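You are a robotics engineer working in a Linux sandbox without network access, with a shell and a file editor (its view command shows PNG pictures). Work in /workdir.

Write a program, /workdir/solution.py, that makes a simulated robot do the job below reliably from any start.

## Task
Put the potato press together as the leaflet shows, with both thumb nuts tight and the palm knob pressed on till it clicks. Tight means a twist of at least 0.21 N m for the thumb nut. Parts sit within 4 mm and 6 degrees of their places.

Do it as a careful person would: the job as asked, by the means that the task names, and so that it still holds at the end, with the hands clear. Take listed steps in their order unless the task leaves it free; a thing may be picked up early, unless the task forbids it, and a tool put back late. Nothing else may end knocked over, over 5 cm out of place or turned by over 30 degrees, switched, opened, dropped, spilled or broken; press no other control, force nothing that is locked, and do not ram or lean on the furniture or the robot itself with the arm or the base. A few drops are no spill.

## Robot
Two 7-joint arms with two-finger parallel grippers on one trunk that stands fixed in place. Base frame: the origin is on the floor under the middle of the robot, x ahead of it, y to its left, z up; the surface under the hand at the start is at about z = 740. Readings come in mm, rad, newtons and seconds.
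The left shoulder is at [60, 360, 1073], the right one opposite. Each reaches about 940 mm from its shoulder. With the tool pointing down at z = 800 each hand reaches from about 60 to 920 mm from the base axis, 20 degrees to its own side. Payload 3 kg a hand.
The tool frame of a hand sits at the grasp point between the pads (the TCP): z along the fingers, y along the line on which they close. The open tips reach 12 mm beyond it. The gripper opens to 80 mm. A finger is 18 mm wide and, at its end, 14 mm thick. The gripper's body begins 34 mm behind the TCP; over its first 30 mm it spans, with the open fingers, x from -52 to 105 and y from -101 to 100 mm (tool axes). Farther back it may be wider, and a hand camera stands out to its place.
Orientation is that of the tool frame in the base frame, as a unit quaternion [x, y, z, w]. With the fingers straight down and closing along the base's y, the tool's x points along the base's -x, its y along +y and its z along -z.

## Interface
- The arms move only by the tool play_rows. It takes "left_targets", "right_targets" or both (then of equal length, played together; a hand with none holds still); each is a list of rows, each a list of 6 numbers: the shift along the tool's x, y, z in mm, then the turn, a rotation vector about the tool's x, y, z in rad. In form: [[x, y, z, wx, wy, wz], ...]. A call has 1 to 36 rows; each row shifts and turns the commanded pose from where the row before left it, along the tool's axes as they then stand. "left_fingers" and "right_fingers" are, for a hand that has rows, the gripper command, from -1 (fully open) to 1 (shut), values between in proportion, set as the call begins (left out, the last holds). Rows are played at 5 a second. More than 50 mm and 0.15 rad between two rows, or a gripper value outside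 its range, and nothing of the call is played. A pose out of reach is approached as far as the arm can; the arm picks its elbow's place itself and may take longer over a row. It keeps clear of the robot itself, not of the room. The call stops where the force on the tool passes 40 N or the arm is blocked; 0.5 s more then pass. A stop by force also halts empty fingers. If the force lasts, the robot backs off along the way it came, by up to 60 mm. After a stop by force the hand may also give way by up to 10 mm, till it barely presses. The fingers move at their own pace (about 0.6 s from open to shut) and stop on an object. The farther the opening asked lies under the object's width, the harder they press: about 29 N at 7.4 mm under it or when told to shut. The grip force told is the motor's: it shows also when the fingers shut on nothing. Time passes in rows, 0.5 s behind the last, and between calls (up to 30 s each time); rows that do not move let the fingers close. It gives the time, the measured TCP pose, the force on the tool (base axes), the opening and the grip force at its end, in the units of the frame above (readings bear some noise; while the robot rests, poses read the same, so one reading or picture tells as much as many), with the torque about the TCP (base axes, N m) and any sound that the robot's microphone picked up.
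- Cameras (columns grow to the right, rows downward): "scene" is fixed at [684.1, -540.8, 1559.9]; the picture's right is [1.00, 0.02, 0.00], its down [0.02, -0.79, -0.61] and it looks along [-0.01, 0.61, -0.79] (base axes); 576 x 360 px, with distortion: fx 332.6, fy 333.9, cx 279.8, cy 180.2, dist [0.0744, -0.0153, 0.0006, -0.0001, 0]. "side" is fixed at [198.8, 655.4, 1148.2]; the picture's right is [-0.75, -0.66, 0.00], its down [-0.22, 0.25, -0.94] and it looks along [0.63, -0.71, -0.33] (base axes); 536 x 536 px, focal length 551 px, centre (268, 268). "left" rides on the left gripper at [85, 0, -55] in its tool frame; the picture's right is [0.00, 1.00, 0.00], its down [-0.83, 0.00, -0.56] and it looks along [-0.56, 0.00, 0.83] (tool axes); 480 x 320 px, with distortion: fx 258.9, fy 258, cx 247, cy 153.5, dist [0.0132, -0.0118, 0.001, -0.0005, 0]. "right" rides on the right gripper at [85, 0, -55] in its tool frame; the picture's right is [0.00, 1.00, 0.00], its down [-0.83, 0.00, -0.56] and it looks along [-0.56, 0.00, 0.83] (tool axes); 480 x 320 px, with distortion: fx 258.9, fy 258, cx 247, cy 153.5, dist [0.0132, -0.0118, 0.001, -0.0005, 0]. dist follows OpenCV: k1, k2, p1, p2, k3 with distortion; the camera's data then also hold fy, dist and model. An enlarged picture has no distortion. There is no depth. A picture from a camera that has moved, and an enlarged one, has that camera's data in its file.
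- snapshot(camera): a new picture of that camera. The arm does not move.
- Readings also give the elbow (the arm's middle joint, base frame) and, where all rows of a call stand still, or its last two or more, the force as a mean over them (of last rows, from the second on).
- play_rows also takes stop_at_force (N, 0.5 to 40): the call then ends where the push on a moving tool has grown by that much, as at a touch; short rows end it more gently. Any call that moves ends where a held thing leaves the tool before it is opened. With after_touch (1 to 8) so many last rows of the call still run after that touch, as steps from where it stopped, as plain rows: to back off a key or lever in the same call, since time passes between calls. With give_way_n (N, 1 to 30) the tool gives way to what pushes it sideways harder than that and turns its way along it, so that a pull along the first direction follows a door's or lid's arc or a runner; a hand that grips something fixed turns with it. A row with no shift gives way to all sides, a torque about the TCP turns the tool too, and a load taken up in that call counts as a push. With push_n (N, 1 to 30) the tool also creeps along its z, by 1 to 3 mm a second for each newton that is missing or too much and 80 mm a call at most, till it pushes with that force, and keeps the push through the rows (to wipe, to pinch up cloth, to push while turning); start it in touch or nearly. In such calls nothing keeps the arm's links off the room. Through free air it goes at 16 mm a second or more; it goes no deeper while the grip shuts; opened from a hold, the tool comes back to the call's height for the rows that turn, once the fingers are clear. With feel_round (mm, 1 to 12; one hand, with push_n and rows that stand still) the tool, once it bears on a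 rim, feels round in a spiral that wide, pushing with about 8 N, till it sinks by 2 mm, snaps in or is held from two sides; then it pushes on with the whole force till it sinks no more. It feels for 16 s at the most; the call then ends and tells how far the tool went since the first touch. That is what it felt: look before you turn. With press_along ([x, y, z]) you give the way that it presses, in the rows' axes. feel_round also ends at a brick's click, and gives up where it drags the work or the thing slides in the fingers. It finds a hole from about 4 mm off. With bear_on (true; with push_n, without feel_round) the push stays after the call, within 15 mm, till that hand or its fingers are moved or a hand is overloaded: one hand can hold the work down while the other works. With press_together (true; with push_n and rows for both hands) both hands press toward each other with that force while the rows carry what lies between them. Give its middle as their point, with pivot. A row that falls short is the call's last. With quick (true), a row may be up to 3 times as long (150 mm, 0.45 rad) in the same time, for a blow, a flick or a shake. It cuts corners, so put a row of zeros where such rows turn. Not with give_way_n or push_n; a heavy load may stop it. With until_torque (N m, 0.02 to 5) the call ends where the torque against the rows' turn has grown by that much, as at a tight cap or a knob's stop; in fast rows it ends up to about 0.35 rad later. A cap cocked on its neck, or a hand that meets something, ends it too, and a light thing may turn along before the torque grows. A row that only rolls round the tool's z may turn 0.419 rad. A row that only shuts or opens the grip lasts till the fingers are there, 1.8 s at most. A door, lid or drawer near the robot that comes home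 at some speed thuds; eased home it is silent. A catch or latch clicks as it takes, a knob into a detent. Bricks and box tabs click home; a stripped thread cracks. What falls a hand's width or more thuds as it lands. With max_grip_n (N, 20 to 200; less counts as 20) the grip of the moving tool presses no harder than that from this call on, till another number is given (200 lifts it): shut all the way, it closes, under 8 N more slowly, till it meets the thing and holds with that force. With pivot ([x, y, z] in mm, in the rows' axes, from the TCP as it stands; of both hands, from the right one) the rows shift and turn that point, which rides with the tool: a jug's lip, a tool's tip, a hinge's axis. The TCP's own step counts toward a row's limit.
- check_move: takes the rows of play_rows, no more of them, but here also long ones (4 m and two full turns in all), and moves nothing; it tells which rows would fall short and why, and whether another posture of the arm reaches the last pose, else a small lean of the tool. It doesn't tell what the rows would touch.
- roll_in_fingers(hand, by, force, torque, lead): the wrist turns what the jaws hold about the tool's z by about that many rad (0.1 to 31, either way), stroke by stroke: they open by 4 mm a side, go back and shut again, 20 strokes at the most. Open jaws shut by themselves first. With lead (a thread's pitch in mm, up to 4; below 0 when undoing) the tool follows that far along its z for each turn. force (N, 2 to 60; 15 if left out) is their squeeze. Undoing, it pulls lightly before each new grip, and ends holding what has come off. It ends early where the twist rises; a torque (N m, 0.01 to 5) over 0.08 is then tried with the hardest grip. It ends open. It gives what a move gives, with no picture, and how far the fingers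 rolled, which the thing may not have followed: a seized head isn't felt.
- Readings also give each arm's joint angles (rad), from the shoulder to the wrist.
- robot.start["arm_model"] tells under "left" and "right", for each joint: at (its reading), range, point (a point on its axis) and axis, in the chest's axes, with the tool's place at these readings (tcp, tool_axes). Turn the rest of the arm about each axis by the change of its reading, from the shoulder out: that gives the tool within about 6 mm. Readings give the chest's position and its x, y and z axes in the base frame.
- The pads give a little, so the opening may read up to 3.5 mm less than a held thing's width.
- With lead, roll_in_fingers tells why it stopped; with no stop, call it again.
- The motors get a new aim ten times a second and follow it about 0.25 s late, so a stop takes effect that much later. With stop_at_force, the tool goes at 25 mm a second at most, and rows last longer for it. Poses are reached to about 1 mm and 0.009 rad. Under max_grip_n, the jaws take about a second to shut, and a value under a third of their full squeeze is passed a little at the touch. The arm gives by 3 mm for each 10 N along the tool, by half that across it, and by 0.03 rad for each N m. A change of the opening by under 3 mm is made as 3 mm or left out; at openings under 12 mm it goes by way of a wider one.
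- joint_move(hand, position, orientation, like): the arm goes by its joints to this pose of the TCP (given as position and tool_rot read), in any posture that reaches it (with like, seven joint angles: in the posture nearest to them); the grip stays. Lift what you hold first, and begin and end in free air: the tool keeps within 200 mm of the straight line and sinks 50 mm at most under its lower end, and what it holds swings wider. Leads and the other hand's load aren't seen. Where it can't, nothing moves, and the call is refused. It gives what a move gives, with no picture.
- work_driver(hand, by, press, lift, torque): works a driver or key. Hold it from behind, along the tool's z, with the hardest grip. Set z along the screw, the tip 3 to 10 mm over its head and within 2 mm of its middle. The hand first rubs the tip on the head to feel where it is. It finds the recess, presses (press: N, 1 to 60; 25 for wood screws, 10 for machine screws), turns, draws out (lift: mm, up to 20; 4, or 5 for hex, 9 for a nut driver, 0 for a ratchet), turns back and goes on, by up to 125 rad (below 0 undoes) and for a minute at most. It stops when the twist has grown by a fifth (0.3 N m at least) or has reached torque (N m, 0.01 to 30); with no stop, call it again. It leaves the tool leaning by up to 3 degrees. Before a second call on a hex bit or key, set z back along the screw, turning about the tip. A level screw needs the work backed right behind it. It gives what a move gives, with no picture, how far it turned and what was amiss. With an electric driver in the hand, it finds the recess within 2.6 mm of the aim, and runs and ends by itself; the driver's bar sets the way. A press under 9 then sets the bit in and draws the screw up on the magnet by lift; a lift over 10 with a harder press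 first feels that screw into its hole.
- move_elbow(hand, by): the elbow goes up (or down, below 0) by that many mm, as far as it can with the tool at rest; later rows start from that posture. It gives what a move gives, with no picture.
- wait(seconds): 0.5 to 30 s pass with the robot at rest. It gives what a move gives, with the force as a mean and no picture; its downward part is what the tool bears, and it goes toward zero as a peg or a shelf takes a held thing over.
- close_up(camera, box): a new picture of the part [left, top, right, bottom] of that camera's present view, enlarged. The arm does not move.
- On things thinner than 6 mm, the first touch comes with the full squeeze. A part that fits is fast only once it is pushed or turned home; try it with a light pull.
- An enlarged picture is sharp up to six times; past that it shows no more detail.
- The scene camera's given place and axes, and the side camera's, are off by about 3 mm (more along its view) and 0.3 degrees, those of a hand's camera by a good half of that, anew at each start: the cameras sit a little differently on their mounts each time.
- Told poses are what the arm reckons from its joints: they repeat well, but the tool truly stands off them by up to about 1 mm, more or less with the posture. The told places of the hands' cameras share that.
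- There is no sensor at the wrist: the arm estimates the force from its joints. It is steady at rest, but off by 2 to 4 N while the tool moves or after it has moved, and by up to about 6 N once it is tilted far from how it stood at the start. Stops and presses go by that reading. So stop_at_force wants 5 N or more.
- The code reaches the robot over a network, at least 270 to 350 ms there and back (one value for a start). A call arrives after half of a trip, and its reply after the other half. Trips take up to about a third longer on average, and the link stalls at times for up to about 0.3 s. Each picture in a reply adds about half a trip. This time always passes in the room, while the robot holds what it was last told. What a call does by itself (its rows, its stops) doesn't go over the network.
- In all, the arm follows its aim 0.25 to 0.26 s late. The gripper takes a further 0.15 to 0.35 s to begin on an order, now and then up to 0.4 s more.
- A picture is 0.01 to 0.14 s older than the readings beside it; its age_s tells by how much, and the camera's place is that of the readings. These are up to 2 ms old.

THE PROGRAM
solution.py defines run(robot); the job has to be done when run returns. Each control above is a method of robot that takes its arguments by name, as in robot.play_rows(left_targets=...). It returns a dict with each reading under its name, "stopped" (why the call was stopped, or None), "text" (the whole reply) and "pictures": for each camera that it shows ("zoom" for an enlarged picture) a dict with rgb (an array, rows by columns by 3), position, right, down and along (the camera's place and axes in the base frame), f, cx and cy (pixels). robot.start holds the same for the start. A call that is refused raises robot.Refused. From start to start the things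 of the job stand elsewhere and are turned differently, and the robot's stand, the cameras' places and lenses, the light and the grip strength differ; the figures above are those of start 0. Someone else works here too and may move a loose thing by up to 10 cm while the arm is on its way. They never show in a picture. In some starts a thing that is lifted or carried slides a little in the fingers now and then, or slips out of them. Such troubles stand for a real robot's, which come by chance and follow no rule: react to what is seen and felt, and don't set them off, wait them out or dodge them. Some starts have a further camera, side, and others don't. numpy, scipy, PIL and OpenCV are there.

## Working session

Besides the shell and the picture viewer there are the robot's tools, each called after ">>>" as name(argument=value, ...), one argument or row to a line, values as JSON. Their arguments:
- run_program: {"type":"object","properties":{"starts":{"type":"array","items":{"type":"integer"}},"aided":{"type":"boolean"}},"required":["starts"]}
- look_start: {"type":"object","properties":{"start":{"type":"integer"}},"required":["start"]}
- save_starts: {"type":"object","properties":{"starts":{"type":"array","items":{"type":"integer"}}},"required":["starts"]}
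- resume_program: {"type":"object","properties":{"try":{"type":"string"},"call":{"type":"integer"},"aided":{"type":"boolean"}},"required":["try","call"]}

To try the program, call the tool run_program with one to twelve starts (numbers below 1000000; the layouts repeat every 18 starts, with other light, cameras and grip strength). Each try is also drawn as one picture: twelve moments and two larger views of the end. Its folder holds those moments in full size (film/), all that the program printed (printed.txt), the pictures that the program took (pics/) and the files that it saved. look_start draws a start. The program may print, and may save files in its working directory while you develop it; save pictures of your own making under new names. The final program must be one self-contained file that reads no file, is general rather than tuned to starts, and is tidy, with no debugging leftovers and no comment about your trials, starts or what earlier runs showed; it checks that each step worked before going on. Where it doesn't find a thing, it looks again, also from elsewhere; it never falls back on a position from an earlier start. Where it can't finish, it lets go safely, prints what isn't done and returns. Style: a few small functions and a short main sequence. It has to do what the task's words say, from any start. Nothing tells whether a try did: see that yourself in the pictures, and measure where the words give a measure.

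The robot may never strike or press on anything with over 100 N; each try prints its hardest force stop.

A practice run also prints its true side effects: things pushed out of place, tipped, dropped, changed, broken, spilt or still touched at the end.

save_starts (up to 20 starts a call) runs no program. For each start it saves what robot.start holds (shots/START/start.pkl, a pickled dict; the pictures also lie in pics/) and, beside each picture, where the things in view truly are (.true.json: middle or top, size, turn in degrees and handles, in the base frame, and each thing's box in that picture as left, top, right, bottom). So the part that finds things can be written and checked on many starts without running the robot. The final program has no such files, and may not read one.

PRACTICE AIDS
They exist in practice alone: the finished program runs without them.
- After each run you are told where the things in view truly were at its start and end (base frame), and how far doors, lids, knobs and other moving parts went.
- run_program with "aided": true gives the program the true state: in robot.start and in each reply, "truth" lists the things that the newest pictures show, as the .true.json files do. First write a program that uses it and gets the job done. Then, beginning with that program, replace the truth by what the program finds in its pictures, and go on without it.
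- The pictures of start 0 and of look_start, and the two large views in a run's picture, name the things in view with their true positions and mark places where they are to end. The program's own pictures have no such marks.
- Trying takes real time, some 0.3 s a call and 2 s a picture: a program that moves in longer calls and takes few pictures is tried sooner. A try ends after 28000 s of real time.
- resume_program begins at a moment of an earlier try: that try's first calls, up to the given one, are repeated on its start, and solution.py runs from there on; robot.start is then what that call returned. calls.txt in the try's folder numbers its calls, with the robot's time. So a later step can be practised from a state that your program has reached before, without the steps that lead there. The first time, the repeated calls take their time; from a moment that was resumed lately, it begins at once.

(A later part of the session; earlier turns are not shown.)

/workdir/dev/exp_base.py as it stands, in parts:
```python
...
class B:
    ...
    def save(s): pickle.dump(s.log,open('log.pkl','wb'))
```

>>> run_program(
  starts=[118,119,120,121,122,123,124,125,126,127,128,129],
  aided=false,
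)

```text
start 118: the program ran to its end; ended at 1025 s after 347 calls; force stops 0; side effects: none; picture: runs/048_start118/film.png
truly, at the start (base frame, mm): press base middle [760.0, -7.0, 825.0], turned -95.0 degrees; mash cup middle [684.0, 145.0, 759.0], turned 6.0 degrees; spacer sleeve middle [660.0, -62.0, 761.0], turned -79.0 degrees; spacer sleeve middle [833.0, 308.0, 761.0], turned -176.0 degrees; hopper cradle middle [581.0, 9.0, 746.0], turned 98.0 degrees; ricing disc middle [697.0, 231.0, 761.0], turned -94.0 degrees; hopper tube middle [742.0, 337.0, 770.0], turned 138.0 degrees; press plunger middle [581.0, 167.0, 797.0], turned 54.0 degrees; bridge bar middle [573.0, -203.0, 746.0], turned -175.0 degrees; buffer ring middle [641.0, -138.0, 744.0], turned 64.0 degrees; thumb nut middle [571.0, -295.0, 747.0], turned -97.0 degrees; thumb nut middle [910.0, -315.0, 747.0], turned -102.0 degrees; palm knob middle [733.0, -272.0, 752.0], turned 176.0 degrees; disc rest middle [697.0, 231.0, 750.0], turned -94.0 degrees; rack rod middle [695.0, 413.0, 762.0], turned 0.0 degrees; rack rod middle [695.0, 446.0, 762.0], turned 0.0 degrees
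truly, at the end (base frame, mm): press base middle [760.0, -7.0, 825.0], turned -95.0 degrees; mash cup middle [760.0, -6.0, 769.0], turned 1.0 degrees; spacer sleeve middle [754.0, -76.0, 777.0], turned -48.0 degrees; spacer sleeve middle [766.0, 63.0, 777.0], turned 164.0 degrees; hopper cradle middle [760.0, -8.0, 804.0], turned 85.0 degrees; ricing disc middle [759.0, -7.0, 802.0], turned -80.0 degrees; hopper tube middle [759.0, -8.0, 834.0], turned 93.0 degrees; press plunger middle [760.0, -7.0, 861.0], turned 35.0 degrees; bridge bar middle [760.0, -6.0, 892.0], turned -95.0 degrees; buffer ring middle [760.0, -8.0, 902.0], turned 69.0 degrees; thumb nut middle [755.0, -76.0, 905.0], turned -107.0 degrees; thumb nut middle [766.0, 63.0, 905.0], turned -95.0 degrees; palm knob middle [760.0, -7.0, 921.0], turned -163.0 degrees; rack rod middle [695.0, 413.0, 762.0], turned 0.0 degrees; rack rod middle [695.0, 446.0, 762.0], turned 0.0 degrees; rack rod middle [695.0, 479.0, 762.0], turned 0.0 degrees
The potato press is put together.

start 119: the program ran to its end; ended at 1111 s after 377 calls; force stops 0; side effects: none; picture: runs/048_start119/film.png
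truly, at the start (base frame, mm): press base middle [751.0, 29.0, 825.0], turned -93.0 degrees; mash cup middle [693.0, 205.0, 759.0], turned 57.0 degrees; spacer sleeve middle [569.0, 259.0, 761.0], turned -127.0 degrees; spacer sleeve middle [605.0, 119.0, 761.0], turned 171.0 degrees; hopper cradle middle [629.0, -14.0, 746.0], turned 92.0 degrees; ricing disc middle [571.0, 188.0, 761.0], turned -77.0 degrees; hopper tube middle [766.0, 320.0, 770.0], turned 5.0 degrees; press plunger middle [593.0, 348.0, 797.0], turned 156.0 degrees; bridge bar middle [551.0, 30.0, 746.0], turned -90.0 degrees; buffer ring middle [769.0, -280.0, 744.0], turned 22.0 degrees; thumb nut middle [699.0, -154.0, 747.0], turned 163.0 degrees; thumb nut middle [530.0, -99.0, 747.0], turned -157.0 degrees; palm knob middle [633.0, -233.0, 752.0], turned -26.0 degrees; disc rest middle [571.0, 188.0, 750.0], turned -77.0 degrees; rack rod middle [695.0, 463.0, 762.0], turned 0.0 degrees; rack rod middle [695.0, 496.0, 762.0], turned 0.0 degrees
truly, at the end (base frame, mm): press base middle [750.0, 29.0, 825.0], turned -93.0 degrees; mash cup middle [750.0, 30.0, 769.0], turned 65.0 degrees; spacer sleeve middle [754.0, 100.0, 777.0], turned -119.0 degrees; spacer sleeve middle [747.0, -41.0, 777.0], turned 148.0 degrees; hopper cradle middle [750.0, 29.0, 804.0], turned 87.0 degrees; ricing disc middle [749.0, 30.0, 802.0], turned -85.0 degrees; hopper tube middle [749.0, 30.0, 833.0], turned -35.0 degrees; press plunger middle [749.0, 30.0, 861.0], turned 133.0 degrees; bridge bar middle [750.0, 29.0, 892.0], turned -93.0 degrees; buffer ring middle [749.0, 29.0, 902.0], turned 43.0 degrees; thumb nut middle [754.0, 99.0, 905.0], turned 163.0 degrees; thumb nut middle [747.0, -40.0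, 905.0], turned 178.0 degrees; palm knob middle [749.0, 30.0, 920.0], turned -3.0 degrees; rack rod middle [695.0, 463.0, 762.0], turned 0.0 degrees; rack rod middle [695.0, 496.0, 762.0], turned 0.0 degrees; disc rest middle [571.0, 188.0, 750.0], turned -77.0 degrees
the left arm was stopped: stopped in row 4 (left hand): the held thing left the tool; the commanded pose is now the measured one
The potato press is put together.

start 120: the program ran to its end; ended at 1128 s after 379 calls; force stops 0; side effects: none; picture: runs/048_start120/film.png
truly, at the start (base frame, mm): press base middle [765.0, -20.0, 825.0], turned -90.0 degrees; mash cup middle [757.0, 139.0, 759.0], turned -99.0 degrees; spacer sleeve middle [524.0, 200.0, 761.0], turned -43.0 degrees; spacer sleeve middle [578.0, 343.0, 761.0], turned 10.0 degrees; hopper cradle middle [605.0, 14.0, 746.0], turned -123.0 degrees; ricing disc middle [610.0, 247.0, 761.0], turned -94.0 degrees; hopper tube middle [913.0, 256.0, 770.0], turned 103.0 degrees; press plunger middle [824.0, 337.0, 797.0], turned -45.0 degrees; bridge bar middle [533.0, -181.0, 746.0], turned -103.0 degrees; buffer ring middle [718.0, -194.0, 744.0], turned 70.0 degrees; thumb nut middle [541.0, -306.0, 747.0], turned 51.0 degrees; thumb nut middle [741.0, -249.0, 747.0], turned -23.0 degrees; palm knob middle [636.0, -156.0, 752.0], turned -8.0 degrees; disc rest middle [610.0, 247.0, 750.0], turned -94.0 degrees; rack rod middle [695.0, 413.0, 762.0], turned 0.0 degrees; rack rod middle [695.0, 446.0, 762.0], turned 0.0 degrees
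truly, at the end (base frame, mm): press base middle [764.0, -20.0, 825.0], turned -90.0 degrees; mash cup middle [764.0, -19.0, 769.0], turned -119.0 degrees; spacer sleeve middle [765.0, -90.0, 777.0], turned -71.0 degrees; spacer sleeve middle [764.0, 51.0, 777.0], turned -24.0 degrees; hopper cradle middle [765.0, -20.0, 804.0], turned -89.0 degrees; ricing disc middle [766.0, -20.0, 802.0], turned -128.0 degrees; hopper tube middle [764.0, -20.0, 833.0], turned 58.0 degrees; press plunger middle [764.0, -21.0, 861.0], turned -76.0 degrees; bridge bar middle [764.0, -20.0, 892.0], turned -90.0 degrees; buffer ring middle [764.0, -20.0, 902.0], turned 101.0 degrees; thumb nut middle [765.0, -90.0, 905.0], turned 48.0 degrees; thumb nut middle [764.0, 50.0, 905.0], turned 60.0 degrees; palm knob middle [764.0, -21.0, 920.0], turned -1.0 degrees; rack rod middle [695.0, 413.0, 762.0], turned 0.0 degrees; disc rest middle [610.0, 247.0, 750.0], turned -94.0 degrees; rack rod middle [695.0, 446.0, 762.0], turned 0.0 degrees
the left arm was stopped: stopped in row 7 (left hand): the held thing left the tool; the commanded pose is now the measured one
The potato press is put together.

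start 121: the program ran to its end; ended at 1033 s after 346 calls; force stops 0; side effects: none; picture: runs/048_start121/film.png
truly, at the start (base frame, mm): press base middle [767.0, -14.0, 825.0], turned -91.0 degrees; mash cup middle [746.0, 147.0, 759.0], turned 8.0 degrees; spacer sleeve middle [612.0, 364.0, 761.0], turned 134.0 degrees; spacer sleeve middle [635.0, 313.0, 761.0], turned 4.0 degrees; hopper cradle middle [633.0, -95.0, 746.0], turned -90.0 degrees; ricing disc middle [644.0, 244.0, 761.0], turned -98.0 degrees; hopper tube middle [805.0, 298.0, 770.0], turned -159.0 degrees; press plunger middle [639.0, 104.0, 797.0], turned 133.0 degrees; bridge bar middle [540.0, 88.0, 746.0], turned -102.0 degrees; buffer ring middle [552.0, -73.0, 744.0], turned 129.0 degrees; thumb nut middle [713.0, -249.0, 747.0], turned -140.0 degrees; thumb nut middle [656.0, -253.0, 747.0], turned 19.0 degrees; palm knob middle [553.0, -269.0, 752.0], turned 16.0 degrees; disc rest middle [644.0, 244.0, 750.0], turned -98.0 degrees; rack rod middle [695.0, 413.0, 762.0], turned 0.0 degrees; rack rod middle [695.0, 446.0, 762.0], turned 0.0 degrees
truly, at the end (base frame, mm): press base middle [767.0, -14.0, 825.0], turned -91.0 degrees; mash cup middle [767.0, -13.0, 769.0], turned -38.0 degrees; spacer sleeve middle [766.0, -84.0, 777.0], turned 132.0 degrees; spacer sleeve middle [768.0, 57.0, 777.0], turned 30.0 degrees; hopper cradle middle [767.0, -13.0, 804.0], turned -91.0 degrees; ricing disc middle [766.0, -13.0, 802.0], turned -134.0 degrees; hopper tube middle [766.0, -14.0, 833.0], turned 161.0 degrees; press plunger middle [766.0, -14.0, 861.0], turned 124.0 degrees; bridge bar middle [767.0, -13.0, 892.0], turned -91.0 degrees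; buffer ring middle [766.0, -13.0, 902.0], turned 121.0 degrees; thumb nut middle [766.0, -84.0, 905.0], turned -148.0 degrees; thumb nut middle [768.0, 56.0, 905.0], turned 14.0 degrees; palm knob middle [766.0, -14.0, 921.0], turned 31.0 degrees; rack rod middle [695.0, 413.0, 762.0], turned 0.0 degrees; rack rod middle [695.0, 446.0, 762.0], turned 0.0 degrees; rack rod middle [695.0, 479.0, 762.0], turned 0.0 degrees
The potato press is put together.

start 122: the program ran to its end; ended at 1172 s after 374 calls; force stops 0; side effects: none; picture: runs/048_start122/film.png
truly, at the start (base frame, mm): press base middle [765.0, -5.0, 825.0], turned -89.0 degrees; mash cup middle [853.0, 247.0, 759.0], turned 4.0 degrees; spacer sleeve middle [607.0, 98.0, 761.0], turned -118.0 degrees; spacer sleeve middle [558.0, 177.0, 761.0], turned -150.0 degrees; hopper cradle middle [644.0, -22.0, 746.0], turned -92.0 degrees; ricing disc middle [665.0, 248.0, 761.0], turned -86.0 degrees; hopper tube middle [663.0, 329.0, 770.0], turned -100.0 degrees; press plunger middle [709.0, 147.0, 797.0], turned -125.0 degrees; bridge bar middle [554.0, -1.0, 746.0], turned 85.0 degrees; buffer ring middle [764.0, -352.0, 744.0], turned -135.0 degrees; thumb nut middle [521.0, -191.0, 747.0], turned -30.0 degrees; thumb nut middle [731.0, -270.0, 747.0], turned 69.0 degrees; palm knob middle [667.0, -234.0, 752.0], turned 120.0 degrees; disc rest middle [665.0, 248.0, 750.0], turned -86.0 degrees; rack rod middle [695.0, 413.0, 762.0], turned 0.0 degrees; rack rod middle [695.0, 446.0, 762.0], turned 0.0 degrees
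truly, at the end (base frame, mm): press base middle [765.0, -5.0, 825.0], turned -88.0 degrees; mash cup middle [764.0, -4.0, 769.0], turned -39.0 degrees; spacer sleeve middle [763.0, 65.0, 777.0], turned -156.0 degrees; spacer sleeve middle [767.0, -75.0, 777.0], turned -179.0 degrees; hopper cradle middle [764.0, -4.0, 804.0], turned -88.0 degrees; ricing disc middle [764.0, -3.0, 802.0], turned -80.0 degrees; hopper tube middle [765.0, -4.0, 833.0], turned -139.0 degrees; press plunger middle [765.0, -5.0, 861.0], turned -144.0 degrees; bridge bar middle [765.0, -5.0, 892.0], turned 92.0 degrees; buffer ring middle [765.0, -4.0, 902.0], turned -113.0 degrees; thumb nut middle [767.0, -75.0, 905.0], turned -57.0 degrees; thumb nut middle [763.0, 65.0, 905.0], turned 93.0 degrees; palm knob middle [765.0, -5.0, 920.0], turned 137.0 degrees; rack rod middle [695.0, 413.0, 762.0], turned 0.0 degrees; rack rod middle [695.0, 446.0, 762.0], turned 0.0 degrees; rack rod middle [695.0, 479.0, 762.0], turned 0.0 degrees
the right arm was stopped: stopped in row 14 (right hand): the held thing left the tool; the commanded pose is now the measured one
The potato press is put together.

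start 123: the program ran to its end; ended at 1216 s after 425 calls; force stops 0; side effects: none; picture: runs/048_start123/film.png
truly, at the start (base frame, mm): press base middle [746.0, -5.0, 825.0], turned -91.0 degrees; mash cup middle [756.0, 157.0, 759.0], turned -89.0 degrees; spacer sleeve middle [612.0, 108.0, 761.0], turned -6.0 degrees; spacer sleeve middle [543.0, 132.0, 761.0], turned 103.0 degrees; hopper cradle middle [637.0, -20.0, 746.0], turned -90.0 degrees; ricing disc middle [666.0, 280.0, 761.0], turned -85.0 degrees; hopper tube middle [776.0, 338.0, 770.0], turned 139.0 degrees; press plunger middle [578.0, 214.0, 797.0], turned 133.0 degrees; bridge bar middle [549.0, -70.0, 746.0], turned -104.0 degrees; buffer ring middle [548.0, -237.0, 744.0], turned 76.0 degrees; thumb nut middle [716.0, -346.0, 747.0], turned -44.0 degrees; thumb nut middle [781.0, -279.0, 747.0], turned 69.0 degrees; palm knob middle [773.0, -205.0, 752.0], turned 112.0 degrees; disc rest middle [666.0, 280.0, 750.0], turned -85.0 degrees; rack rod middle [695.0, 413.0, 762.0], turned 0.0 degrees; rack rod middle [695.0, 446.0, 762.0], turned 0.0 degrees
truly, at the end (base frame, mm): press base middle [746.0, -5.0, 825.0], turned -91.0 degrees; mash cup middle [746.0, -5.0, 769.0], turned -105.0 degrees; spacer sleeve middle [747.0, 66.0, 777.0], turned -17.0 degrees; spacer sleeve middle [744.0, -75.0, 777.0], turned 84.0 degrees; hopper cradle middle [745.0, -5.0, 804.0], turned -91.0 degrees; ricing disc middle [746.0, -6.0, 802.0], turned -110.0 degrees; hopper tube middle [745.0, -5.0, 834.0], turned 94.0 degrees; press plunger middle [745.0, -5.0, 861.0], turned 123.0 degrees; bridge bar middle [746.0, -5.0, 892.0], turned -91.0 degrees; buffer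 ring middle [746.0, -5.0, 902.0], turned 94.0 degrees; thumb nut middle [745.0, -75.0, 905.0], turned -42.0 degrees; thumb nut middle [747.0, 65.0, 905.0], turned 30.0 degrees; palm knob middle [745.0, -5.0, 921.0], turned 111.0 degrees; rack rod middle [695.0, 413.0, 762.0], turned 0.0 degrees; rack rod middle [695.0, 446.0, 762.0], turned 0.0 degrees; rack rod middle [695.0, 479.0, 762.0], turned 0.0 degrees
the left arm was stopped: stopped in row 13 (left hand): the held thing left the tool; the commanded pose is now the measured one
the left arm was stopped: stopped in row 7 (left hand): the held thing left the tool; the commanded pose is now the measured one
The potato press is put together.

start 124: the program ran to its end; ended at 989 s after 331 calls; force stops 0; side effects: none; picture: runs/048_start124/film.png
truly, at the start (base frame, mm): press base middle [750.0, 0.0, 825.0], turned -88.0 degrees; mash cup middle [543.0, 268.0, 759.0], turned 161.0 degrees; spacer sleeve middle [589.0, 179.0, 761.0], turned -8.0 degrees; spacer sleeve middle [726.0, 148.0, 761.0], turned 90.0 degrees; hopper cradle middle [619.0, -17.0, 746.0], turned -92.0 degrees; ricing disc middle [690.0, 235.0, 761.0], turned -94.0 degrees; hopper tube middle [789.0, 330.0, 770.0], turned -137.0 degrees; press plunger middle [646.0, 137.0, 797.0], turned -95.0 degrees; bridge bar middle [543.0, 40.0, 746.0], turned -94.0 degrees; buffer ring middle [719.0, -233.0, 744.0], turned -75.0 degrees; thumb nut middle [629.0, -173.0, 747.0], turned 160.0 degrees; thumb nut middle [711.0, -341.0, 747.0], turned 80.0 degrees; palm knob middle [827.0, -303.0, 752.0], turned -98.0 degrees; disc rest middle [690.0, 235.0, 750.0], turned -94.0 degrees; rack rod middle [695.0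, 413.0, 762.0], turned 0.0 degrees; rack rod middle [695.0, 446.0, 762.0], turned 0.0 degrees
truly, at the end (base frame, mm): press base middle [751.0, 1.0, 825.0], turned -88.0 degrees; mash cup middle [751.0, 1.0, 769.0], turned 133.0 degrees; spacer sleeve middle [753.0, -68.0, 777.0], turned 27.0 degrees; spacer sleeve middle [748.0, 71.0, 777.0], turned 89.0 degrees; hopper cradle middle [750.0, 1.0, 804.0], turned -88.0 degrees; ricing disc middle [749.0, 2.0, 802.0], turned -148.0 degrees; hopper tube middle [750.0, 1.0, 833.0], turned -175.0 degrees; press plunger middle [750.0, 0.0, 861.0], turned -103.0 degrees; bridge bar middle [751.0, 0.0, 892.0], turned -88.0 degrees; buffer ring middle [751.0, 0.0, 902.0], turned -58.0 degrees; thumb nut middle [748.0, 71.0, 905.0], turned 159.0 degrees; thumb nut middle [754.0, -69.0, 905.0], turned 79.0 degrees; palm knob middle [750.0, 0.0, 920.0], turned -71.0 degrees; rack rod middle [695.0, 413.0, 762.0], turned 0.0 degrees; rack rod middle [695.0, 446.0, 762.0], turned 0.0 degrees; rack rod middle [695.0, 479.0, 762.0], turned 0.0 degrees
The potato press is put together.

start 125: the program ran to its end; ended at 983 s after 329 calls; force stops 0; side effects: none; picture: runs/048_start125/film.png
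truly, at the start (base frame, mm): press base middle [756.0, -10.0, 825.0], turned -91.0 degrees; mash cup middle [643.0, 184.0, 759.0], turned -95.0 degrees; spacer sleeve middle [657.0, 369.0, 761.0], turned -68.0 degrees; spacer sleeve middle [706.0, 355.0, 761.0], turned 137.0 degrees; hopper cradle middle [640.0, 23.0, 746.0], turned -92.0 degrees; ricing disc middle [677.0, 279.0, 761.0], turned -74.0 degrees; hopper tube middle [586.0, 299.0, 770.0], turned -106.0 degrees; press plunger middle [761.0, 282.0, 797.0], turned -1.0 degrees; bridge bar middle [549.0, 105.0, 746.0], turned -103.0 degrees; buffer ring middle [621.0, -270.0, 744.0], turned 62.0 degrees; thumb nut middle [704.0, -280.0, 747.0], turned 110.0 degrees; thumb nut middle [775.0, -165.0, 747.0], turned -151.0 degrees; palm knob middle [607.0, -109.0, 752.0], turned 15.0 degrees; disc rest middle [677.0, 279.0, 750.0], turned -74.0 degrees; rack rod middle [695.0, 463.0, 762.0], turned 0.0 degrees; rack rod middle [695.0, 496.0, 762.0], turned 0.0 degrees
truly, at the end (base frame, mm): press base middle [755.0, -10.0, 825.0], turned -91.0 degrees; mash cup middle [755.0, -10.0, 769.0], turned -121.0 degrees; spacer sleeve middle [756.0, 60.0, 777.0], turned -114.0 degrees; spacer sleeve middle [755.0, -80.0, 777.0], turned 107.0 degrees; hopper cradle middle [755.0, -10.0, 804.0], turned -91.0 degrees; ricing disc middle [756.0, -10.0, 802.0], turned -94.0 degrees; hopper tube middle [755.0, -9.0, 833.0], turned -147.0 degrees; press plunger middle [755.0, -10.0, 861.0], turned -20.0 degrees; bridge bar middle [755.0, -10.0, 892.0], turned -91.0 degrees; buffer ring middle [755.0, -9.0, 902.0], turned 73.0 degrees; thumb nut middle [755.0, -80.0, 905.0], turned 105.0 degrees; thumb nut middle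 [756.0, 60.0, 905.0], turned -163.0 degrees; palm knob middle [755.0, -10.0, 920.0], turned 15.0 degrees; rack rod middle [695.0, 463.0, 762.0], turned 0.0 degrees; rack rod middle [695.0, 496.0, 762.0], turned 0.0 degrees; rack rod middle [695.0, 529.0, 762.0], turned 0.0 degrees
The potato press is put together.

start 126: the program ran to its end; ended at 1041 s after 342 calls; force stops 0; side effects: none; picture: runs/048_start126/film.png
truly, at the start (base frame, mm): press base middle [756.0, -17.0, 825.0], turned -93.0 degrees; mash cup middle [918.0, 254.0, 759.0], turned 116.0 degrees; spacer sleeve middle [826.0, 310.0, 761.0], turned -58.0 degrees; spacer sleeve middle [778.0, 251.0, 761.0], turned -17.0 degrees; hopper cradle middle [640.0, -5.0, 746.0], turned -92.0 degrees; ricing disc middle [679.0, 180.0, 761.0], turned -100.0 degrees; hopper tube middle [734.0, 335.0, 770.0], turned 166.0 degrees; press plunger middle [558.0, 280.0, 797.0], turned -28.0 degrees; bridge bar middle [539.0, 81.0, 746.0], turned -70.0 degrees; buffer ring middle [764.0, -192.0, 744.0], turned 172.0 degrees; thumb nut middle [555.0, -126.0, 747.0], turned 96.0 degrees; thumb nut middle [589.0, -263.0, 747.0], turned 53.0 degrees; palm knob middle [683.0, -296.0, 752.0], turned -140.0 degrees; disc rest middle [679.0, 180.0, 750.0], turned -100.0 degrees; rack rod middle [695.0, 413.0, 762.0], turned 0.0 degrees; rack rod middle [695.0, 446.0, 762.0], turned 0.0 degrees
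truly, at the end (base frame, mm): press base middle [756.0, -17.0, 825.0], turned -93.0 degrees; mash cup middle [756.0, -17.0, 769.0], turned 118.0 degrees; spacer sleeve middle [760.0, 52.0, 777.0], turned -76.0 degrees; spacer sleeve middle [752.0, -87.0, 777.0], turned -117.0 degrees; hopper cradle middle [755.0, -17.0, 804.0], turned -93.0 degrees; ricing disc middle [755.0, -16.0, 802.0], turned -113.0 degrees; hopper tube middle [755.0, -16.0, 833.0], turned 121.0 degrees; press plunger middle [755.0, -17.0, 861.0], turned -61.0 degrees; bridge bar middle [756.0, -16.0, 892.0], turned -93.0 degrees; buffer ring middle [756.0, -17.0, 902.0], turned 171.0 degrees; thumb nut middle [752.0, -87.0, 905.0], turned 73.0 degrees; thumb nut middle [759.0, 53.0, 905.0], turned 70.0 degrees; palm knob middle [755.0, -17.0, 920.0], turned -123.0 degrees; rack rod middle [695.0, 413.0, 762.0], turned 0.0 degrees; rack rod middle [695.0, 446.0, 762.0], turned 0.0 degrees; rack rod middle [695.0, 479.0, 762.0], turned 0.0 degrees
The potato press is put together.

start 127: the program ran to its end; ended at 1116 s after 361 calls; force stops 0; side effects: none; picture: runs/048_start127/film.png
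truly, at the start (base frame, mm): press base middle [755.0, -21.0, 825.0], turned -91.0 degrees; mash cup middle [569.0, 308.0, 759.0], turned -147.0 degrees; spacer sleeve middle [745.0, 125.0, 761.0], turned 110.0 degrees; spacer sleeve middle [648.0, 314.0, 761.0], turned 87.0 degrees; hopper cradle middle [612.0, -2.0, 746.0], turned -88.0 degrees; ricing disc middle [625.0, 163.0, 761.0], turned -126.0 degrees; hopper tube middle [769.0, 227.0, 770.0], turned 149.0 degrees; press plunger middle [525.0, -69.0, 797.0], turned 82.0 degrees; bridge bar middle [566.0, -239.0, 746.0], turned -142.0 degrees; buffer ring middle [837.0, -299.0, 744.0], turned 155.0 degrees; thumb nut middle [705.0, -162.0, 747.0], turned 43.0 degrees; thumb nut middle [691.0, -251.0, 747.0], turned -152.0 degrees; palm knob middle [778.0, -240.0, 752.0], turned 86.0 degrees; disc rest middle [625.0, 163.0, 750.0], turned -126.0 degrees; rack rod middle [695.0, 413.0, 762.0], turned 0.0 degrees; rack rod middle [695.0, 446.0, 762.0], turned 0.0 degrees
truly, at the end (base frame, mm): press base middle [754.0, -21.0, 825.0], turned -92.0 degrees; mash cup middle [755.0, -21.0, 769.0], turned 161.0 degrees; spacer sleeve middle [756.0, 49.0, 777.0], turned 128.0 degrees; spacer sleeve middle [752.0, -91.0, 777.0], turned 74.0 degrees; hopper cradle middle [754.0, -21.0, 804.0], turned -92.0 degrees; ricing disc middle [753.0, -21.0, 802.0], turned -143.0 degrees; hopper tube middle [754.0, -21.0, 833.0], turned 112.0 degrees; press plunger middle [753.0, -21.0, 861.0], turned 75.0 degrees; bridge bar middle [754.0, -21.0, 892.0], turned -92.0 degrees; buffer ring middle [753.0, -21.0, 902.0], turned 180.0 degrees; thumb nut middle [756.0, 49.0, 905.0], turned 32.0 degrees; thumb nut middle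 [753.0, -91.0, 905.0], turned -168.0 degrees; palm knob middle [753.0, -21.0, 920.0], turned 104.0 degrees; rack rod middle [695.0, 413.0, 762.0], turned 0.0 degrees; rack rod middle [695.0, 446.0, 762.0], turned 0.0 degrees; rack rod middle [695.0, 479.0, 762.0], turned 0.0 degrees
the palm knob is not where it was
The potato press is put together.

start 128: the program ran to its end; ended at 1132 s after 385 calls; force stops 0; side effects: none; picture: runs/048_start128/film.png
truly, at the start (base frame, mm): press base middle [764.0, -66.0, 825.0], turned -93.0 degrees; mash cup middle [704.0, 145.0, 759.0], turned -137.0 degrees; spacer sleeve middle [555.0, 169.0, 761.0], turned 85.0 degrees; spacer sleeve middle [590.0, 337.0, 761.0], turned -8.0 degrees; hopper cradle middle [643.0, -5.0, 746.0], turned -84.0 degrees; ricing disc middle [636.0, 274.0, 761.0], turned -89.0 degrees; hopper tube middle [775.0, 275.0, 770.0], turned -105.0 degrees; press plunger middle [864.0, 259.0, 797.0], turned -65.0 degrees; bridge bar middle [555.0, -97.0, 746.0], turned -92.0 degrees; buffer ring middle [633.0, -225.0, 744.0], turned 39.0 degrees; thumb nut middle [620.0, -318.0, 747.0], turned -5.0 degrees; thumb nut middle [702.0, -214.0, 747.0], turned -65.0 degrees; palm knob middle [733.0, -304.0, 752.0], turned 96.0 degrees; disc rest middle [636.0, 274.0, 750.0], turned -89.0 degrees; rack rod middle [695.0, 413.0, 762.0], turned 0.0 degrees; rack rod middle [695.0, 446.0, 762.0], turned 0.0 degrees
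truly, at the end (base frame, mm): press base middle [764.0, -66.0, 825.0], turned -93.0 degrees; mash cup middle [764.0, -66.0, 769.0], turned -130.0 degrees; spacer sleeve middle [761.0, -136.0, 777.0], turned 51.0 degrees; spacer sleeve middle [767.0, 4.0, 777.0], turned -30.0 degrees; hopper cradle middle [764.0, -65.0, 804.0], turned 87.0 degrees; ricing disc middle [764.0, -65.0, 802.0], turned -131.0 degrees; hopper tube middle [764.0, -66.0, 833.0], turned -148.0 degrees; press plunger middle [764.0, -66.0, 861.0], turned -93.0 degrees; bridge bar middle [765.0, -67.0, 892.0], turned -93.0 degrees; buffer ring middle [765.0, -66.0, 902.0], turned 51.0 degrees; thumb nut middle [761.0, -136.0, 905.0], turned -17.0 degrees; thumb nut middle [767.0, 4.0, 905.0], turned -59.0 degrees; palm knob middle [764.0, -66.0, 920.0], turned 114.0 degrees; rack rod middle [695.0, 413.0, 762.0], turned 0.0 degrees; rack rod middle [695.0, 446.0, 762.0], turned 0.0 degrees; disc rest middle [636.0, 274.0, 750.0], turned -89.0 degrees
the spacer sleeve is not where it was
The potato press is put together.

start 129: the program ran to its end; ended at 1180 s after 388 calls; force stops 0; side effects: none; picture: runs/048_start129/film.png
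truly, at the start (base frame, mm): press base middle [765.0, -20.0, 825.0], turned -90.0 degrees; mash cup middle [748.0, 131.0, 759.0], turned 1.0 degrees; spacer sleeve middle [930.0, 253.0, 761.0], turned -4.0 degrees; spacer sleeve middle [573.0, 344.0, 761.0], turned 4.0 degrees; hopper cradle middle [636.0, -7.0, 746.0], turned -78.0 degrees; ricing disc middle [699.0, 263.0, 761.0], turned -84.0 degrees; hopper tube middle [587.0, 204.0, 770.0], turned -58.0 degrees; press plunger middle [770.0, -191.0, 797.0], turned -78.0 degrees; bridge bar middle [542.0, -2.0, 746.0], turned 93.0 degrees; buffer ring middle [699.0, -298.0, 744.0], turned -159.0 degrees; thumb nut middle [697.0, -167.0, 747.0], turned 99.0 degrees; thumb nut middle [788.0, -318.0, 747.0], turned 40.0 degrees; palm knob middle [546.0, -243.0, 752.0], turned 153.0 degrees; disc rest middle [699.0, 263.0, 750.0], turned -84.0 degrees; rack rod middle [695.0, 413.0, 762.0], turned 0.0 degrees; rack rod middle [695.0, 446.0, 762.0], turned 0.0 degrees
truly, at the end (base frame, mm): press base middle [765.0, -20.0, 825.0], turned -90.0 degrees; mash cup middle [765.0, -20.0, 769.0], turned -9.0 degrees; spacer sleeve middle [765.0, 50.0, 777.0], turned 21.0 degrees; spacer sleeve middle [765.0, -90.0, 777.0], turned -13.0 degrees; hopper cradle middle [765.0, -21.0, 804.0], turned 90.0 degrees; ricing disc middle [765.0, -21.0, 802.0], turned -124.0 degrees; hopper tube middle [766.0, -21.0, 833.0], turned -58.0 degrees; press plunger middle [766.0, -20.0, 861.0], turned -69.0 degrees; bridge bar middle [766.0, -20.0, 892.0], turned 90.0 degrees; buffer ring middle [767.0, -20.0, 902.0], turned -159.0 degrees; thumb nut middle [764.0, 50.0, 905.0], turned 102.0 degrees; thumb nut middle [765.0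, -90.0, 905.0], turned 37.0 degrees; palm knob middle [766.0, -20.0, 920.0], turned 169.0 degrees; rack rod middle [695.0, 413.0, 762.0], turned 0.0 degrees; rack rod middle [695.0, 446.0, 762.0], turned 0.0 degrees; rack rod middle [695.0, 479.0, 762.0], turned 0.0 degrees
the buffer ring is not in the hand
The potato press is put together.
```

```bash
cd /workdir; cmp solution.py final_d.py && cmp solution.py runs/048_start129/solution.py && echo "delivered == tested"; grep -nE 'dbg|truth|open\(|pickle|import os' solution.py; grep -n 'print(' solution.py; cat runs/048_*/printed.txt | sed 's/in row [0-9]*//' | cut -c1-90 | sort | uniq -c; python3 - <<'E'
from PIL import Image
import glob
S=Image.new('RGB',(1600,900))
for i,d in enumerate(sorted(glob.glob('/workdir/runs/048_*'))):
    f=sorted(glob.glob(d+'/pics/*_zoom.png'))[-1]
    S.paste(Image.open(f).convert('RGB').resize((400,300)),(400*(i%4),300*(i//4)))
S.save('/tmp/ends.png')
E
```

```text
delivered == tested
1432:                print(trouble)
1445:    print(f"Not fitted: {left}." if left else "The potato press is put together.")
     12 The potato press is put together.
      1 the buffer ring is not in the hand
      4 the left arm was stopped: stopped  (left hand): the held thing left the tool; the commande
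      1 the palm knob is not where it was
      1 the right arm was stopped: stopped  (right hand): the held thing left the tool; the comman
      1 the spacer sleeve is not where it was
```

View /tmp/ends.png

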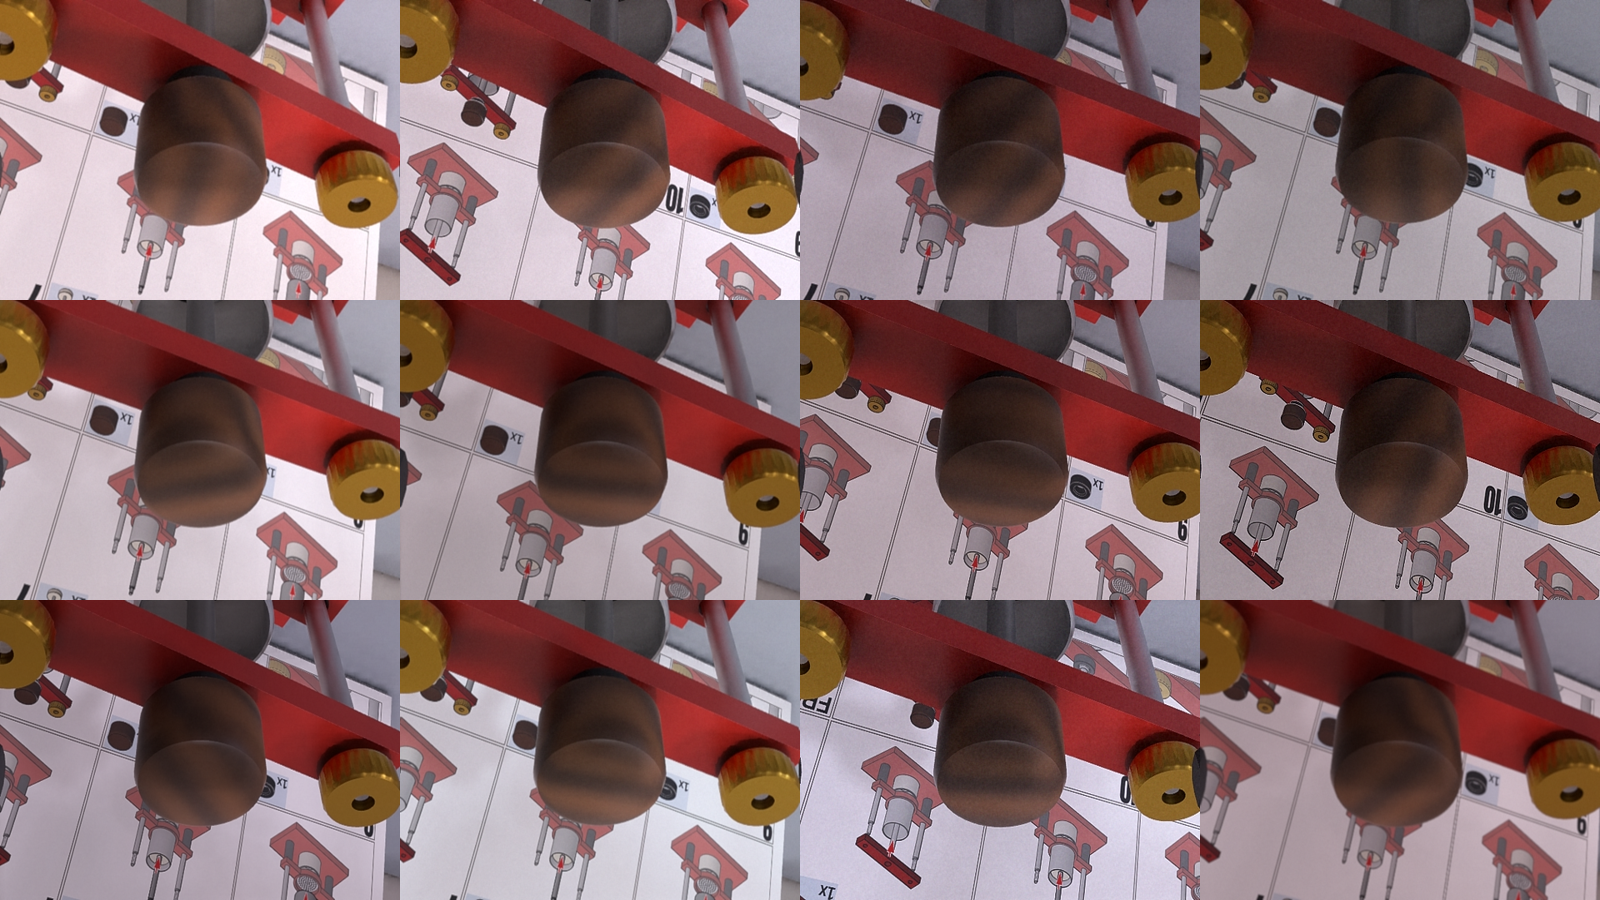

